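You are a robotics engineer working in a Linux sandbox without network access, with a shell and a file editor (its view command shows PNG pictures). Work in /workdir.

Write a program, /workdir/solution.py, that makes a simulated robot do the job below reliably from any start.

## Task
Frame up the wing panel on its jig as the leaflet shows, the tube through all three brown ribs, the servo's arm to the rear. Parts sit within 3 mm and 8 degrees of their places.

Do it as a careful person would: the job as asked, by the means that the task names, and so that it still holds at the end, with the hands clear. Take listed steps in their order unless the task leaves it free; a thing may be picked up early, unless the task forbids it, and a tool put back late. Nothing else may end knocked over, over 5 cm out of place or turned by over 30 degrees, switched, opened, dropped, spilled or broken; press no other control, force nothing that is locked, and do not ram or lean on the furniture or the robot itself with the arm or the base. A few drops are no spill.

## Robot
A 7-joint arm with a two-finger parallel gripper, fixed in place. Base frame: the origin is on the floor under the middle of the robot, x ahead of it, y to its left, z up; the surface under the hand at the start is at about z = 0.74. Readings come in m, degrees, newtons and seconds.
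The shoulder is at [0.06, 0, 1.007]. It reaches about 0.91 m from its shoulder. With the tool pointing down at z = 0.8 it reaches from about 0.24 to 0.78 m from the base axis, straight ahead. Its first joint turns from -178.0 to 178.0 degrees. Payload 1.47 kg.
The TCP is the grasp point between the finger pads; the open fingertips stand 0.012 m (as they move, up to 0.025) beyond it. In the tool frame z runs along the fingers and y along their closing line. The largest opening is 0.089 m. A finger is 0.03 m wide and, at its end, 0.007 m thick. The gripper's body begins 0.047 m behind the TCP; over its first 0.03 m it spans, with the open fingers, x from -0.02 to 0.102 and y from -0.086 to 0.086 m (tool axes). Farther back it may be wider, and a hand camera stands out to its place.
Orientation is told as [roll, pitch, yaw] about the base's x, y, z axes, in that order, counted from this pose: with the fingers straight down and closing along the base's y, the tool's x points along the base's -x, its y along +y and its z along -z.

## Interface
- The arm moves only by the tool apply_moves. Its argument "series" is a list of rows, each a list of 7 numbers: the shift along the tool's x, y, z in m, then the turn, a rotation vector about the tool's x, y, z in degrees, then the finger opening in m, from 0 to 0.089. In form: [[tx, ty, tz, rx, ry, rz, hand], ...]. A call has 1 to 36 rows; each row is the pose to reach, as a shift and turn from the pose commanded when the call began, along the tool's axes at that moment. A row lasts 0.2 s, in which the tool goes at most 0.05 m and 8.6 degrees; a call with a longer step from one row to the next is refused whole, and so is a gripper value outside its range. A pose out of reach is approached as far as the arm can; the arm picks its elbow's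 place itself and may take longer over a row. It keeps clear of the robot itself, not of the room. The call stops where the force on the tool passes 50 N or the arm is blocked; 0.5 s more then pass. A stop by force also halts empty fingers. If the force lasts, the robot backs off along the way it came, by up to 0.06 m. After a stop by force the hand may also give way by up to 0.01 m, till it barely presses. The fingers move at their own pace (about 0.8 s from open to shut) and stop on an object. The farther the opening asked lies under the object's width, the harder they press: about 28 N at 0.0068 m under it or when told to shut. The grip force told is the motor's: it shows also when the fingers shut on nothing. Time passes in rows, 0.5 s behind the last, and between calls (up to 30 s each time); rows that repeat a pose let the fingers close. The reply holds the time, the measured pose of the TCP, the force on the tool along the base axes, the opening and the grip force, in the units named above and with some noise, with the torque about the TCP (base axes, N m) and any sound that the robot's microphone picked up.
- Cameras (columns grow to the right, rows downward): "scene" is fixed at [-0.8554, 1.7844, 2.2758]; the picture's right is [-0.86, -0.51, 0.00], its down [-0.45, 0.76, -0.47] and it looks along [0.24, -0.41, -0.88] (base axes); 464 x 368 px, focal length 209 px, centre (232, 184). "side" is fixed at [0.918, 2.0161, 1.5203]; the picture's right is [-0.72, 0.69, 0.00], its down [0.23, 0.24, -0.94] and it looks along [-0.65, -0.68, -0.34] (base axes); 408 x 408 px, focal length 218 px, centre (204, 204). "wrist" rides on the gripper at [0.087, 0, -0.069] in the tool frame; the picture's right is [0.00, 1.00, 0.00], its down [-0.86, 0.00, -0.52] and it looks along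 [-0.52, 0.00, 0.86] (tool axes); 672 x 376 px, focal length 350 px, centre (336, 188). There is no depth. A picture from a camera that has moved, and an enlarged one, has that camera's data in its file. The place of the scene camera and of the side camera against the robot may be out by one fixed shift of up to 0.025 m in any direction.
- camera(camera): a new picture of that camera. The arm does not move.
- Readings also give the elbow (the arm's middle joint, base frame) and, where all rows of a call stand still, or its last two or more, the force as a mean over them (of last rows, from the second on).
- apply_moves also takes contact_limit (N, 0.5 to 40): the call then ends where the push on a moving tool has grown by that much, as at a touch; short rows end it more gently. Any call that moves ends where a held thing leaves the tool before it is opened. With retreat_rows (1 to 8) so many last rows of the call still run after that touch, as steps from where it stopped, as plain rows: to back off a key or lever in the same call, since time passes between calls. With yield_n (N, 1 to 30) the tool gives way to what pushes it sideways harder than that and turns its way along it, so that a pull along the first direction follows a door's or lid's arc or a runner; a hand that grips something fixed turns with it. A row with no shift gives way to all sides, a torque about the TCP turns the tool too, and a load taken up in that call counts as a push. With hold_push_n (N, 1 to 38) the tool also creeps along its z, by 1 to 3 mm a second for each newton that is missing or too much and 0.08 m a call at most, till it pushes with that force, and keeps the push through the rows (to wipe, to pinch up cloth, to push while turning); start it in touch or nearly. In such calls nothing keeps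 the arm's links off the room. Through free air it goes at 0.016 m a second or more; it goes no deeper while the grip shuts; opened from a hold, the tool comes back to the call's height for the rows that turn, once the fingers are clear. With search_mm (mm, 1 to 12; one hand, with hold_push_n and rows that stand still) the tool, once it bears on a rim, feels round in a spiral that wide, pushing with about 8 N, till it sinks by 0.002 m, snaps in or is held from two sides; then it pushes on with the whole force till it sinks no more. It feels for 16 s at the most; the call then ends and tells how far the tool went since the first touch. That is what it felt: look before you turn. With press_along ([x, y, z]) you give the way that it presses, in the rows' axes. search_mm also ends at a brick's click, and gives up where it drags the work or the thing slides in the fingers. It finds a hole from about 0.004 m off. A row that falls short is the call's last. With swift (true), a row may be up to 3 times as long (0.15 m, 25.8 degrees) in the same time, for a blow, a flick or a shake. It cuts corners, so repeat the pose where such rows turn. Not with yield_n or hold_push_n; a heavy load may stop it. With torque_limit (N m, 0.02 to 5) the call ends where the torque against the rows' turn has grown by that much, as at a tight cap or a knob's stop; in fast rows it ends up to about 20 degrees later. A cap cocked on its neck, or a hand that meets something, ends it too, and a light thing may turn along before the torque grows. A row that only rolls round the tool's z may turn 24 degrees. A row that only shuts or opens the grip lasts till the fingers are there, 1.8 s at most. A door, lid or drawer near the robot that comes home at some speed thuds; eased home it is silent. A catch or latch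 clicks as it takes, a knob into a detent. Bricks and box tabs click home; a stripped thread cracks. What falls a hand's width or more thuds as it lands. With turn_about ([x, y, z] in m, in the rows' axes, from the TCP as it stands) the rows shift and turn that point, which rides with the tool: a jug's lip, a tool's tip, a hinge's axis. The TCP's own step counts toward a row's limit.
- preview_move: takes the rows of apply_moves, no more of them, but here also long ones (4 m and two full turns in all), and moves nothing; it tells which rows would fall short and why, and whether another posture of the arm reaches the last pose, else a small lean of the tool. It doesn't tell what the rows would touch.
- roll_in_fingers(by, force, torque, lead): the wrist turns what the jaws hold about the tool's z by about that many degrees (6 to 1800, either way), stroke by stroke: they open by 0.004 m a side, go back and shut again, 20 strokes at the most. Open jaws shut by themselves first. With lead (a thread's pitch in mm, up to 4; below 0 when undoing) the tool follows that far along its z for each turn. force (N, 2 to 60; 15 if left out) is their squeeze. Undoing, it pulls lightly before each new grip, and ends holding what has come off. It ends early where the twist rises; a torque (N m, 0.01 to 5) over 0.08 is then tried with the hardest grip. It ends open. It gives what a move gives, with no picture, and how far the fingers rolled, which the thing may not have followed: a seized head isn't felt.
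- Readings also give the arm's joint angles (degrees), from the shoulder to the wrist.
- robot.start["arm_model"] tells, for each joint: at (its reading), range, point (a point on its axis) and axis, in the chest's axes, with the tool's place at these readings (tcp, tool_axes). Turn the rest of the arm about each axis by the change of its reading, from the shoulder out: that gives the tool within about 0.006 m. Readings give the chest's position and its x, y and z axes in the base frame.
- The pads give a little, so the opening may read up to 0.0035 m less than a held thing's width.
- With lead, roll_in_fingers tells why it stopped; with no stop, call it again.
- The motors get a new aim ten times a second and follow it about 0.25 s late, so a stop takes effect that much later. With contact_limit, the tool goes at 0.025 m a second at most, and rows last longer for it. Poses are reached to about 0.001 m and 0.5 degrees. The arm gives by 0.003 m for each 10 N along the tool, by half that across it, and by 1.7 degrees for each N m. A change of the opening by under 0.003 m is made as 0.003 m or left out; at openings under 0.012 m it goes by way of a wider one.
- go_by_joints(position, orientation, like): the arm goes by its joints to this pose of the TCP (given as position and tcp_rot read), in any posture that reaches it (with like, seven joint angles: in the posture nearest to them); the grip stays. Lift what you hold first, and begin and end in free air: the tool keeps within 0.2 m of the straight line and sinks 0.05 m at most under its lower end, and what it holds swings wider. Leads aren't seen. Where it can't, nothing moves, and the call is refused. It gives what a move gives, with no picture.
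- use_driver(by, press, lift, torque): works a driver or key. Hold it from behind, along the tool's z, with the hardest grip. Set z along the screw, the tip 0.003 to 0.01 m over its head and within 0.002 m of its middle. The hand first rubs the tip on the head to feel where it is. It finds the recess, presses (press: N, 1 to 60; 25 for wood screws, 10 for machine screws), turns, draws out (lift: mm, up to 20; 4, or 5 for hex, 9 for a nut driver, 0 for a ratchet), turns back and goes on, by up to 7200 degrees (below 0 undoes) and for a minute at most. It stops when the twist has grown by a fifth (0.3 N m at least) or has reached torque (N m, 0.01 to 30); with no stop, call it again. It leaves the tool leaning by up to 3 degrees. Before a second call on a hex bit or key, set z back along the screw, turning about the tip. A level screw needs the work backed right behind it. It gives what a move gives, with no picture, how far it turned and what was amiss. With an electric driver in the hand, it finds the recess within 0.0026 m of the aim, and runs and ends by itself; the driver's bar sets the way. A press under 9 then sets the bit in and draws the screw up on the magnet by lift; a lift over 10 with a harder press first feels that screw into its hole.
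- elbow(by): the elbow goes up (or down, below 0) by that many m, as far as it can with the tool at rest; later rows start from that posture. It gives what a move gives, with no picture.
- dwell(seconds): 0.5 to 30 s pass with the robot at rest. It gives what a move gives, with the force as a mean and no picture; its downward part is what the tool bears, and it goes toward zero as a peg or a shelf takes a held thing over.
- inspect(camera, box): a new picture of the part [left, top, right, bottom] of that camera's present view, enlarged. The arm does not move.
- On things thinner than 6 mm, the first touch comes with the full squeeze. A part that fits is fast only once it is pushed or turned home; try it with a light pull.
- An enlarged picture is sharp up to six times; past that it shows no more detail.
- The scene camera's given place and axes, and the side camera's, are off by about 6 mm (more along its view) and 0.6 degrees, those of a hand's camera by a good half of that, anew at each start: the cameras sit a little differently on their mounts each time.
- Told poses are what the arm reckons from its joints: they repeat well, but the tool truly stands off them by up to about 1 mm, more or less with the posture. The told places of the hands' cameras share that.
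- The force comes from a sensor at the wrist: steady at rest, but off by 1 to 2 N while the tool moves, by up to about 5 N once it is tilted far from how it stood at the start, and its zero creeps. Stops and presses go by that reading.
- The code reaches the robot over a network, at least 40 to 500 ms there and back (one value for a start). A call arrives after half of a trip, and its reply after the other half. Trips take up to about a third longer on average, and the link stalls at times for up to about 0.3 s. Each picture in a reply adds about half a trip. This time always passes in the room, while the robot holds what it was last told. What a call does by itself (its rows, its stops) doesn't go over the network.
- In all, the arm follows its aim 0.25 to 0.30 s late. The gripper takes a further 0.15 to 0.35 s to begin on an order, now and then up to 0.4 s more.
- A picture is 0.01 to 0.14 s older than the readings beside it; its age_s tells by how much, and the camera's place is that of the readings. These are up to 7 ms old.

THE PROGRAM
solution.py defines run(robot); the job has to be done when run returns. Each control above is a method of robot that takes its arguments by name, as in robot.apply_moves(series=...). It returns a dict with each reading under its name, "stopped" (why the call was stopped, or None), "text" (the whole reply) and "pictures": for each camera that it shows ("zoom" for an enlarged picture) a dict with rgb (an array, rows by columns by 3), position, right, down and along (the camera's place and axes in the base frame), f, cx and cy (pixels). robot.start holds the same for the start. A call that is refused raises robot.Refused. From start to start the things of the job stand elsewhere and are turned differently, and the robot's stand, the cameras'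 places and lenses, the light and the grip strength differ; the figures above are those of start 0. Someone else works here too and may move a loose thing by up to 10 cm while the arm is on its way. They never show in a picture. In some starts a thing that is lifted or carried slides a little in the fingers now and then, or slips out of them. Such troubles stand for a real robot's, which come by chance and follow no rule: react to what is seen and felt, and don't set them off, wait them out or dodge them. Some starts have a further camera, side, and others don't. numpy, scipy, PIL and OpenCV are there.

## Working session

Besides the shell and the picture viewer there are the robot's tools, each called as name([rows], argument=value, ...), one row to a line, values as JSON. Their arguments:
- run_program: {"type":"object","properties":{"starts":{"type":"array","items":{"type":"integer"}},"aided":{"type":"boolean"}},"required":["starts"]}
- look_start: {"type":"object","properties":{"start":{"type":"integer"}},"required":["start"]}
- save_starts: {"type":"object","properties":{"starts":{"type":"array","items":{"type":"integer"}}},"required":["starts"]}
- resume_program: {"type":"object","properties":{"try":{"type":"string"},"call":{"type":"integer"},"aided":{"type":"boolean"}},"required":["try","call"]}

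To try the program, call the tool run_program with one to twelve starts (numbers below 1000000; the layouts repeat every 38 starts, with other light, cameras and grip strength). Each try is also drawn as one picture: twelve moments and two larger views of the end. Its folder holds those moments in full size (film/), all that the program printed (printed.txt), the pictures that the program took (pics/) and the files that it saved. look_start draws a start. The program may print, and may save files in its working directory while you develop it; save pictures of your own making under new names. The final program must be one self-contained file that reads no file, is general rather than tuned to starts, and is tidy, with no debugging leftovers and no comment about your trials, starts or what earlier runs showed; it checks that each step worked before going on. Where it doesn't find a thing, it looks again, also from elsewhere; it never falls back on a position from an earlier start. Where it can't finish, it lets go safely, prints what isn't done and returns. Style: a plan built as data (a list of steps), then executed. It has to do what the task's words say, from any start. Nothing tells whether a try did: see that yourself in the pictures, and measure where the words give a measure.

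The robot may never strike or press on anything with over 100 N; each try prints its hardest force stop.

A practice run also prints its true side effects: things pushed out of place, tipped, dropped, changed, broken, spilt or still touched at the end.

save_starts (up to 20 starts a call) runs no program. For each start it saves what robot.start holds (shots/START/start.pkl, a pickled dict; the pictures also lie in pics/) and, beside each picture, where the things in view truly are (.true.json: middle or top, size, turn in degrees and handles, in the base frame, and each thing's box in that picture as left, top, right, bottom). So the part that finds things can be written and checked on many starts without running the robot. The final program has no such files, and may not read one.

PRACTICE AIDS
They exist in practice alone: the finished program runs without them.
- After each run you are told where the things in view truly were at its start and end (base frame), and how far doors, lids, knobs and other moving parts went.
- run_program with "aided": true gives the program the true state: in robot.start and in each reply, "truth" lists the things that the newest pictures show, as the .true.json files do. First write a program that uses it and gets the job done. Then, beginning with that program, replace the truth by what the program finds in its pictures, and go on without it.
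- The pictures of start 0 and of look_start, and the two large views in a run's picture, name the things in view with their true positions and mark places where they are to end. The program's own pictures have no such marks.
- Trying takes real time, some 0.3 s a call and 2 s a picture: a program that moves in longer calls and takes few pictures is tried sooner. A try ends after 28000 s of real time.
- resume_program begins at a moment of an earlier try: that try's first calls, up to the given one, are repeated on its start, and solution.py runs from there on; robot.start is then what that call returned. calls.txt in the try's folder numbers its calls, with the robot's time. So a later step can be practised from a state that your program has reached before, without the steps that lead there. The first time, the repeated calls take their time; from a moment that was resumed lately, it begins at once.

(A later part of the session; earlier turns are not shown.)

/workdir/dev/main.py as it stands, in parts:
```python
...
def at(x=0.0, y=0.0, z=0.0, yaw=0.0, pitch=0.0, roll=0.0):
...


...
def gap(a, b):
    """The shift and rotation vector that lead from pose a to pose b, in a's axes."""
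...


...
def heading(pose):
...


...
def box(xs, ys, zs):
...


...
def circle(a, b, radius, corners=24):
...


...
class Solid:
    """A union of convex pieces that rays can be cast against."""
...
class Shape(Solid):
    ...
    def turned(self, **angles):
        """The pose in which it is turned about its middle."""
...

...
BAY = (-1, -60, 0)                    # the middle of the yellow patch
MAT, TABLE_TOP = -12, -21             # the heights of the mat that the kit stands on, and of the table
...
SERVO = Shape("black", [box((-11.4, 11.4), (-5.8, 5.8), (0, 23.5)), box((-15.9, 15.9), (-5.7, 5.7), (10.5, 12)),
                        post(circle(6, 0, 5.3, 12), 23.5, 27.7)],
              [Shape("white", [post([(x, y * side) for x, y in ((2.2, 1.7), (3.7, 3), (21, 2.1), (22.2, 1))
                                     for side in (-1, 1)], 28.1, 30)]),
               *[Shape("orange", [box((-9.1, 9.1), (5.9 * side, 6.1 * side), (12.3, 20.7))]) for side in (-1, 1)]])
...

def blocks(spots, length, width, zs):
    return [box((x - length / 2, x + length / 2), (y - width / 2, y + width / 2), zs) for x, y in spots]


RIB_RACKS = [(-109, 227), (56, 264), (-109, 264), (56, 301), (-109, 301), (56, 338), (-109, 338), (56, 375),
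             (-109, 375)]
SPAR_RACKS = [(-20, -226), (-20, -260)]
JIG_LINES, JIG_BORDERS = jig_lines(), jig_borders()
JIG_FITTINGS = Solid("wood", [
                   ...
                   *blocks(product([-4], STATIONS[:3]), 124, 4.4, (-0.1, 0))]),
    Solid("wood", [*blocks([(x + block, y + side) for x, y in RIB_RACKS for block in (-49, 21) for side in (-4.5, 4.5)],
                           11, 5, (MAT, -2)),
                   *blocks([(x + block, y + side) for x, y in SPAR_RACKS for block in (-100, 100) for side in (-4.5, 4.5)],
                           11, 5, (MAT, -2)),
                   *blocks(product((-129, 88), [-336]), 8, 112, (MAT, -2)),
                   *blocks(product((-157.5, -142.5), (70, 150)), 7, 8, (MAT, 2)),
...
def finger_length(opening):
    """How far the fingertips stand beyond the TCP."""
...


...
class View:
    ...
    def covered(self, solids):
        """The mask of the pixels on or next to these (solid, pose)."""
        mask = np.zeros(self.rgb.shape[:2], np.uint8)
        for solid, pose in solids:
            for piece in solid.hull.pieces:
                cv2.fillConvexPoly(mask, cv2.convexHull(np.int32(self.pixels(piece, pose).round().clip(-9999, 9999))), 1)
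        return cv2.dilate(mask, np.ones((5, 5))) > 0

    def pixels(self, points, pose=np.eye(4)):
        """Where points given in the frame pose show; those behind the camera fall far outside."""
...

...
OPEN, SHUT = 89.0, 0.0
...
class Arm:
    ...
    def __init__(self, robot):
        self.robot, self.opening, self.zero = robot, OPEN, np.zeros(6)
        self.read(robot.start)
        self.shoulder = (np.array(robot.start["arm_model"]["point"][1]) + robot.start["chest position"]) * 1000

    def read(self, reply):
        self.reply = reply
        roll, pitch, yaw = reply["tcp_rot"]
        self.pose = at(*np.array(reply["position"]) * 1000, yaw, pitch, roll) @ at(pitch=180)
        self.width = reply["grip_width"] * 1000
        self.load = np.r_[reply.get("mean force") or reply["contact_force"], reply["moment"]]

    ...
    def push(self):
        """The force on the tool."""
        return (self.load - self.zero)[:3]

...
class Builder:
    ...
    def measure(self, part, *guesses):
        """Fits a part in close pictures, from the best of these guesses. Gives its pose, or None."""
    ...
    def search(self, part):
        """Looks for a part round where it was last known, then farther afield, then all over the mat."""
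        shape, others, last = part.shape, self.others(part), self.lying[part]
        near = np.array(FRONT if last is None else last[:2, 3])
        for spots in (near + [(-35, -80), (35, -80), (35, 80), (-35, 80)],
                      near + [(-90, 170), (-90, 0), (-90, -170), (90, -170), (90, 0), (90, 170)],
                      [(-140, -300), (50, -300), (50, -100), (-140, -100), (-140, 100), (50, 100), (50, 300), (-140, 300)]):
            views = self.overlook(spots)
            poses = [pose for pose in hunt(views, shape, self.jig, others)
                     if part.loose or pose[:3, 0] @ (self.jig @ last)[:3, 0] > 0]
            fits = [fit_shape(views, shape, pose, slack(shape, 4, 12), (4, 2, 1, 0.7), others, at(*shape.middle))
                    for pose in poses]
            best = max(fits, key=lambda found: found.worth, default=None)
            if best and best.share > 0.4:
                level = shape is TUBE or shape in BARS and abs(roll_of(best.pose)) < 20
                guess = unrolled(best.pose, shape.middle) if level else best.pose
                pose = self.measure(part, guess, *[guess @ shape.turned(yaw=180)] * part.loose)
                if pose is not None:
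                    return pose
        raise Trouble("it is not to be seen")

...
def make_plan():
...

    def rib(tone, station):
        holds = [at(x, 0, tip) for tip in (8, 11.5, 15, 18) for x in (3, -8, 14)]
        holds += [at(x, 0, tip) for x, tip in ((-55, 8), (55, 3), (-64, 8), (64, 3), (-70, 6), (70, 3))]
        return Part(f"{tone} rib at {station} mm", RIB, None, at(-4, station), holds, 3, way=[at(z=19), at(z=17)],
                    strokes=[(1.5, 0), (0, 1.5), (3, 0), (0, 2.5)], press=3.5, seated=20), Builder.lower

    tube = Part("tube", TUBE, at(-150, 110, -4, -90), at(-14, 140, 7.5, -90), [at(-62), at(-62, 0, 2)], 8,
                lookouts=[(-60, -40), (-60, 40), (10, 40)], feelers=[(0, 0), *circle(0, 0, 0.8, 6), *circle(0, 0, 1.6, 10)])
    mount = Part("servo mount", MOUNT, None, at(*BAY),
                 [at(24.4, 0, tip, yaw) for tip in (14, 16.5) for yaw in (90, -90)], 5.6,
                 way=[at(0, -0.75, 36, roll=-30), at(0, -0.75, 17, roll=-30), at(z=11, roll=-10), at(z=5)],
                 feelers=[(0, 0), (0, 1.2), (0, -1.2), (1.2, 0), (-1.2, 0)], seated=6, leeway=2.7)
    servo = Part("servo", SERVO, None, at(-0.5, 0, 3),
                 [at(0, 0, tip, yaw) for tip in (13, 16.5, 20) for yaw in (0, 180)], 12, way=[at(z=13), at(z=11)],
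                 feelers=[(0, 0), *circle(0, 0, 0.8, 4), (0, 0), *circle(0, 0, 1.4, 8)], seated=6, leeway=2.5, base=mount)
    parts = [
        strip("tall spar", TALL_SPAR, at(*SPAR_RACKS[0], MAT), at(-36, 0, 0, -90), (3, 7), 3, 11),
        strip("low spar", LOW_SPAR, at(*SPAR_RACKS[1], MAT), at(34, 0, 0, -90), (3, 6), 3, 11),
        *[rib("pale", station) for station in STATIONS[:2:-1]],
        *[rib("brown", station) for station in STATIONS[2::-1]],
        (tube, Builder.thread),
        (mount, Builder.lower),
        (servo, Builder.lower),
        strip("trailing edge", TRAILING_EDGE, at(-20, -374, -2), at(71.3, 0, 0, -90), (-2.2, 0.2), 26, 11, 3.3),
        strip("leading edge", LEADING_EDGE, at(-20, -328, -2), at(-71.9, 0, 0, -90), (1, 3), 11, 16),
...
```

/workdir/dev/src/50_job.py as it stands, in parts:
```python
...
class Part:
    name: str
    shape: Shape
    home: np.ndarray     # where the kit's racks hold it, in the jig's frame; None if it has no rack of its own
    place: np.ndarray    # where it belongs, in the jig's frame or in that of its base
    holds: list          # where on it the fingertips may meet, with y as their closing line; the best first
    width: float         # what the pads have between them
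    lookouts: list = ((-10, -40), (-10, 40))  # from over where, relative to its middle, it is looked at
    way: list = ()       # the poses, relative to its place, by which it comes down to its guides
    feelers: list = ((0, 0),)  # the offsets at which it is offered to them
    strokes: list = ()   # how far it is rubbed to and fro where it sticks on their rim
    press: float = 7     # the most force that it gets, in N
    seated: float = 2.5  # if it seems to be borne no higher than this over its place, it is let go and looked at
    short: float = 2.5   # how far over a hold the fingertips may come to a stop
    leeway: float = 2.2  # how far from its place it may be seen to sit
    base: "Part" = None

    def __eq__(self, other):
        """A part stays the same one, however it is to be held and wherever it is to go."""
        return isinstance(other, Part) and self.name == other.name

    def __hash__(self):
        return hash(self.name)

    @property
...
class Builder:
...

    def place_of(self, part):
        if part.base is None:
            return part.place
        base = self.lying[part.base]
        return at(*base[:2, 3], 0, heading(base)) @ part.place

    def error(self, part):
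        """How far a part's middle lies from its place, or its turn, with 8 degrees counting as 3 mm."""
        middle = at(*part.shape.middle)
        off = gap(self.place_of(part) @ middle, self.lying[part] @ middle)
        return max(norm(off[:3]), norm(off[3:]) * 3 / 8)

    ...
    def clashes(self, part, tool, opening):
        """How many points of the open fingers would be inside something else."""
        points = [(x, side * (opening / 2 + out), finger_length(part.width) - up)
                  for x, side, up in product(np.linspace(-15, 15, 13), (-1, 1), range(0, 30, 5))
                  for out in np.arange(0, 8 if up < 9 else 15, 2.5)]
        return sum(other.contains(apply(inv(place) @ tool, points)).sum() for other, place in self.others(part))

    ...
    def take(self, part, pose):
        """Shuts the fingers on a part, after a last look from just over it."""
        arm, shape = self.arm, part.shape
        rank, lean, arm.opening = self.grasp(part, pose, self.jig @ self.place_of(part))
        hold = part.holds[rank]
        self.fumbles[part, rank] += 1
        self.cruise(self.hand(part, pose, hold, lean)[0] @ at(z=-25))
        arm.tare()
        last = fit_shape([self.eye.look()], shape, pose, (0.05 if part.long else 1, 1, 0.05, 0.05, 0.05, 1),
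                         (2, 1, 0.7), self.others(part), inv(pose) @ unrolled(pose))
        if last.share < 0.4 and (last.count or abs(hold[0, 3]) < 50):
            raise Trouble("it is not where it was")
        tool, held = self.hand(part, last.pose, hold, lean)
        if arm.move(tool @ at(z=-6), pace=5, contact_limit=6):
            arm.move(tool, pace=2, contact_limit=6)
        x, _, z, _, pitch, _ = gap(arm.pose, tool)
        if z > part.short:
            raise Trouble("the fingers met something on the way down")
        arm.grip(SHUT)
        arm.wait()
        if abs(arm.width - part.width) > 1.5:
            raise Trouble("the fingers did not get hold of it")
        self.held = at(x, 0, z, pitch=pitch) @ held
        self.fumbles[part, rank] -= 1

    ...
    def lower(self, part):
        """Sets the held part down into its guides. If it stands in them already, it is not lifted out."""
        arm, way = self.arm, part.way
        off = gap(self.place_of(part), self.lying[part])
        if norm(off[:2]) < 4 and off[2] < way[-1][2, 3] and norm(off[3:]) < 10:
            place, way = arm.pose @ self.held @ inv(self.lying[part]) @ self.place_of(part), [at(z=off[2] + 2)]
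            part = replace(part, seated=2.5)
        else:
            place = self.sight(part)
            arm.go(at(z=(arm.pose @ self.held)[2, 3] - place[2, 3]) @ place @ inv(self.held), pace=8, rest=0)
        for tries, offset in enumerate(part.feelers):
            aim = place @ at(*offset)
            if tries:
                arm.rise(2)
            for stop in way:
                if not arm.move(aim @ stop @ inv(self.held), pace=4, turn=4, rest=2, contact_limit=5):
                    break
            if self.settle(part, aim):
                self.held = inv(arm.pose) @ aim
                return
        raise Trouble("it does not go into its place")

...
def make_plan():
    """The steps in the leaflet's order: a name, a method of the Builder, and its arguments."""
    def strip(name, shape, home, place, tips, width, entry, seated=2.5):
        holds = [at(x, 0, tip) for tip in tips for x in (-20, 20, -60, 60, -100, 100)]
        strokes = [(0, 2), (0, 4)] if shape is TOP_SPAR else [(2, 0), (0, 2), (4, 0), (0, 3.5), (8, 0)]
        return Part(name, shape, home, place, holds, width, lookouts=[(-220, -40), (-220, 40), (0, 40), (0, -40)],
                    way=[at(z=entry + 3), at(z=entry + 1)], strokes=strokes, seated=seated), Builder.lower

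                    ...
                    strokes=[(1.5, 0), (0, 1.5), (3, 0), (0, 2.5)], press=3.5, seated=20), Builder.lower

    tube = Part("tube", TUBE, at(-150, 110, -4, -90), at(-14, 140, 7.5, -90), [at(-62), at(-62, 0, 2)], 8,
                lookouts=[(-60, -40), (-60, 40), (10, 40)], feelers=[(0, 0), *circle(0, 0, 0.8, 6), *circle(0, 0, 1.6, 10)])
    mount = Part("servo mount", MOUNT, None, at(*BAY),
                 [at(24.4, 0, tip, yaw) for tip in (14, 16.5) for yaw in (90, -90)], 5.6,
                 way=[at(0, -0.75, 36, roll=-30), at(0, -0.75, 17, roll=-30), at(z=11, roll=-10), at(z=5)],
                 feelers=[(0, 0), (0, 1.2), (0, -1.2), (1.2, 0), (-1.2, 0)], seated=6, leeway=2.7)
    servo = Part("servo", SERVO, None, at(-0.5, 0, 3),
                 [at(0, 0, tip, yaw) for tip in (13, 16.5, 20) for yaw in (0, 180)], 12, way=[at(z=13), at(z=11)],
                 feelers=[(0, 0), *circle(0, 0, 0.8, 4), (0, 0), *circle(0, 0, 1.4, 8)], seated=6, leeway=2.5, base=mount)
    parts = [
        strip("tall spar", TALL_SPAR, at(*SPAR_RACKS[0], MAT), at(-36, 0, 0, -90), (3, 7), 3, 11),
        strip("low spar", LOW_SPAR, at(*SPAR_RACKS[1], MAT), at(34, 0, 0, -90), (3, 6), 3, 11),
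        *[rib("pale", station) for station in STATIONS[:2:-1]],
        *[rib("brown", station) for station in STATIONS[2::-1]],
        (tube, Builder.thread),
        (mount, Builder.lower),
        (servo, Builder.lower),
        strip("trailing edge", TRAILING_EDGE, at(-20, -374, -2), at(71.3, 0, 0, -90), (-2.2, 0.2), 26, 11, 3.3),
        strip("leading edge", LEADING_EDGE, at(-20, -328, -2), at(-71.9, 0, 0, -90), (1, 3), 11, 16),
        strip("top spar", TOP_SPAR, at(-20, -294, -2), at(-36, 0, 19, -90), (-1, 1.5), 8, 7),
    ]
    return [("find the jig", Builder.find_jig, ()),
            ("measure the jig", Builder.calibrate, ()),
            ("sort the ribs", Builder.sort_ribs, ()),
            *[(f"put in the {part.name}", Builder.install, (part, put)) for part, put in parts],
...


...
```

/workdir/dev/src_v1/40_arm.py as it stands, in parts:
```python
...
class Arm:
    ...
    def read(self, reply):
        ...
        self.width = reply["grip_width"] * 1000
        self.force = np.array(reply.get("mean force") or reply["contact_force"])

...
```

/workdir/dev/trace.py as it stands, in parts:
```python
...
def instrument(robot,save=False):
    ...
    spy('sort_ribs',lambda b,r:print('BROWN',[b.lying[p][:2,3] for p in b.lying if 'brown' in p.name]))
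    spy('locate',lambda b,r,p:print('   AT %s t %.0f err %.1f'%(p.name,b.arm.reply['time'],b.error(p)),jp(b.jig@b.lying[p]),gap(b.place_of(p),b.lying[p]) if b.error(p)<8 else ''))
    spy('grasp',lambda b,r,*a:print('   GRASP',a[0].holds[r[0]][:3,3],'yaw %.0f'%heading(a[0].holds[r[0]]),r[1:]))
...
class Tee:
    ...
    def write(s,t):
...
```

```bash
cd /workdir/dev; cp -r src src_v5; sed -n 280,290p src/50_job.py
python3 - <<'E'
p='src/50_job.py';s=open(p).read()
def rep(a,b):
    global s
    assert s.count(a)==1,(a,s.count(a))
    s=s.replace(a,b)
rep("last.share < 0.4 and","last.share < 0.25 and")
rep('''        points = [(x, side * (opening / 2 + out), finger_length(part.width) - up)
                  for x, side, up in product(np.linspace(-15, 15, 13), (-1, 1), range(0, 30, 5))''',
'''        half = 17.5 if part.long else 15
        points = [(x, side * (opening / 2 + out), finger_length(part.width) - up)
                  for x, side, up in product(np.linspace(-half, half, 15), (-1, 1), range(0, 30, 5))''')
rep('''    def strip(name, shape, home, place, tips, width, entry, seated=2.5):
        holds = [at(x, 0, tip) for tip in tips for x in (-20, 20, -60, 60, -100, 100)]
''','''    def strip(name, shape, home, place, tips, width, entry, **more):
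        holds = [at(x + shift, 0, tip) for shift, tip, x in product((0, 2, -2), tips, (-20, 20, -60, 60, -100, 100))]
''')
rep("strokes=strokes, seated=seated)","strokes=strokes, **more)")
rep("26, 11, 3.3),","26, 11, seated=3.3),")
rep("(-1, 1.5), 8, 7),","(-1, 1.5), 8, 7, leeway=1.8),")
rep('''    place: np.ndarray    # where it belongs, in the jig's frame or in that of its base
''','''    place: np.ndarray    # where it belongs, in the jig's frame
''')
rep('''    base: "Part" = None
''','''    base: "Part" = None  # the loose part that it goes into
''')
rep('''    def place_of(self, part):
        if part.base is None:
            return part.place
        base = self.lying[part.base]
        return at(*base[:2, 3], 0, heading(base)) @ part.place
''','''    def socket(self, part):
        """Where a part's guides are: at its place, or as far off that as its base lies."""
        if part.base is None:
            return part.place
        base = self.lying[part.base]
        return at(*base[:2, 3], 0, heading(base)) @ inv(part.base.place) @ part.place
''')
rep("off = gap(self.place_of(part) @ middle, self.lying[part] @ middle)","off = gap(part.place @ middle, self.lying[part] @ middle)")
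rep('''            place, way = arm.pose @ self.held @ inv(self.lying[part]) @ self.place_of(part), [at(z=off[2] + 2)]
''','''            goal = part.place if off[2] < 2.5 else self.socket(part)
            place, way = arm.pose @ self.held @ inv(self.lying[part]) @ goal, [at(z=off[2] + 2)]
''')
s=s.replace("self.place_of(","self.socket(")
rep('''Part("servo", SERVO, None, at(-0.5, 0, 3),''','''Part("servo", SERVO, None, at(*BAY) @ at(-0.5, 0, 3),''')
rep("seated=6, leeway=2.5, base=mount","seated=6, leeway=2, base=mount")
open(p,'w').write(s)
E
sed -i 's/b.place_of(p)/p.place/' trace.py; grep -n "place_of" *.py | head; grep -n "socket" src/50_job.py; cat rel.py
```

```text
        return min(options)[1:]

    def take(self, part, pose):
        """Shuts the fingers on a part, after a last look from just over it."""
        arm, shape = self.arm, part.shape
        rank, lean, arm.opening = self.grasp(part, pose, self.jig @ self.place_of(part))
        hold = part.holds[rank]
        self.fumbles[part, rank] += 1
        self.cruise(self.hand(part, pose, hold, lean)[0] @ at(z=-25))
        arm.tare()
        last = fit_shape([self.eye.look()], shape, pose, (0.05 if part.long else 1, 1, 0.05, 0.05, 0.05, 1),
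main.py:967:    def place_of(self, part):
main.py:976:        off = gap(self.place_of(part) @ middle, self.lying[part] @ middle)
main.py:1013:        rank, lean, arm.opening = self.grasp(part, pose, self.jig @ self.place_of(part))
main.py:1040:        self.carry(part, self.jig @ self.place_of(part) @ aside)
main.py:1047:        return fit_jig([view], self.jig, [*others, (part.shape, found.pose)]).pose @ self.place_of(part)
main.py:1103:        off = gap(self.place_of(part), self.lying[part])
main.py:1105:            place, way = arm.pose @ self.held @ inv(self.lying[part]) @ self.place_of(part), [at(z=off[2] + 2)]
t4.py:13:            print('   ERR %.1f'%b.error(p),gap(b.place_of(p),b.lying[p]))
239:    def socket(self, part):
287:        rank, lean, arm.opening = self.grasp(part, pose, self.jig @ self.socket(part))
314:        self.carry(part, self.jig @ self.socket(part) @ aside)
321:        return fit_jig([view], self.jig, [*others, (part.shape, found.pose)]).pose @ self.socket(part)
377:        off = gap(self.socket(part), self.lying[part])
379:            goal = part.place if off[2] < 2.5 else self.socket(part)
import sys,re,glob,numpy as np
np.set_printoptions(precision=2,suppress=True,linewidth=190)
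def nums(s): return [float(x) for x in re.findall(r'-?\d+\.?\d*',s)]
rows=[]
for pre in sys.argv[2:]:
  for f in sorted(glob.glob(f'/workdir/runs/{pre}*/log.txt')):
    L=open(f).read().split('\n');cur=None;mt=nums(L[0])[6:12]
    for i,l in enumerate(L):
        m=re.match(r'   AT (.*) t (\d+) err (\S+) (.*)',l)
        if m: cur=m[1];rack=nums(m[4])
        if 'GRASP' in l: g=l.split('yaw')[1].split()[0]
        if 'fit[take]' in l: tk=nums(l.split(']',1)[1])[3:]
        if 'fit[sight]' in l and re.fullmatch(sys.argv[1],cur):
            hand=nums(l.split(']',1)[1])[3:];jig=nums(L[i+1])[2:];n=None
            for k in L[i+2:]:
                if k.startswith('    part'): last=nums(k)
                elif k.startswith('   AT'): n=nums(k.split('err')[1]);break
            if n and n[0]<5:
                d=np.array(n[1:3])-last[:2]
                print(f.split('/')[-2][4:].ljust(9),'yaw',g.rjust(4),'mt',np.array(mt[:3]),'take',np.array(tk[:2]),'hand',np.array(hand[:2]),'jig',np.array(jig[:3]),'left',np.array(last[:2]),'final',np.array(n[1:3]),'d',d)
                rows.append(np.r_[hand[:2],jig[:2],d])
print(np.corrcoef(np.array(rows).T));print(np.std(rows,0))
```

```bash
cd /workdir/dev; python3 - <<'E'
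def edit(p,pairs):
    s=open(p).read()
    for a,b in pairs:
        assert s.count(a)==1,(a,s.count(a))
        s=s.replace(a,b)
    open(p,'w').write(s)
edit('src/40_arm.py',[
("robot, OPEN, np.zeros(6)","robot, OPEN, np.zeros(3)"),
('''np.r_[reply.get("mean force") or reply["contact_force"], reply["moment"]]''','''np.array(reply.get("mean force") or reply["contact_force"])'''),
("return (self.load - self.zero)[:3]","return self.load - self.zero"),
])
edit('src/50_job.py',[
('''                pose = self.measure(part, guess, *[guess @ shape.turned(yaw=180)] * part.loose)
''','''                yaws = (0, 180) if part.loose else (0,)
                pose = self.measure(part, *[guess @ shape.turned(yaw=yaw) for yaw in yaws])
'''),
('''                      [(-140, -300), (50, -300), (50, -100), (-140, -100), (-140, 100), (50, 100), (50, 300), (-140, 300)]):
''','''                      [(-140, -300), (50, -300), (50, -100), (-140, -100),
                       (-140, 100), (50, 100), (50, 300), (-140, 300)]):
'''),
('''                lookouts=[(-60, -40), (-60, 40), (10, 40)], feelers=[(0, 0), *circle(0, 0, 0.8, 6), *circle(0, 0, 1.6, 10)])
''','''                lookouts=[(-60, -40), (-60, 40), (10, 40)],
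                feelers=[(0, 0), *circle(0, 0, 0.8, 6), *circle(0, 0, 1.6, 10)])
'''),
('''                 feelers=[(0, 0), *circle(0, 0, 0.8, 4), (0, 0), *circle(0, 0, 1.4, 8)], seated=6, leeway=2, base=mount)
''','''                 feelers=[(0, 0), *circle(0, 0, 0.8, 4), (0, 0), *circle(0, 0, 1.4, 8)],
                 seated=6, leeway=2, base=mount)
'''),
])
edit('src/30_vision.py',[
('''                cv2.fillConvexPoly(mask, cv2.convexHull(np.int32(self.pixels(piece, pose).round().clip(-9999, 9999))), 1)
''','''                corners = np.int32(self.pixels(piece, pose).round().clip(-9999, 9999))
                cv2.fillConvexPoly(mask, cv2.convexHull(corners), 1)
''')])
edit('src/20_shapes.py',[
('''def blocks(spots, length, width, zs):
    return [box((x - length / 2, x + length / 2), (y - width / 2, y + width / 2), zs) for x, y in spots]
''','''def blocks(spots, length, width, zs):
    return [box((x - length / 2, x + length / 2), (y - width / 2, y + width / 2), zs) for x, y in spots]


def rack_blocks(racks, xs):
    """The pairs of blocks between which a rib or spar stands in each of these racks."""
    return blocks([(x + along, y + side) for x, y in racks for along in xs for side in (-4.5, 4.5)], 11, 5, (MAT, -2))
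'''),
('''    Solid("wood", [*blocks([(x + block, y + side) for x, y in RIB_RACKS for block in (-49, 21) for side in (-4.5, 4.5)],
                           11, 5, (MAT, -2)),
                   *blocks([(x + block, y + side) for x, y in SPAR_RACKS for block in (-100, 100) for side in (-4.5, 4.5)],
                           11, 5, (MAT, -2)),
''','''    Solid("wood", [*rack_blocks(RIB_RACKS, (-49, 21)), *rack_blocks(SPAR_RACKS, (-100, 100)),
''')])
E
./build.sh dbg.py trace.py; awk 'length>120{print FILENAME": "FNR": "length}' src/*.py; python3 -m pyflakes main.py 2>&1 | head
```

```text
built
python3.13: No module named pyflakes
```

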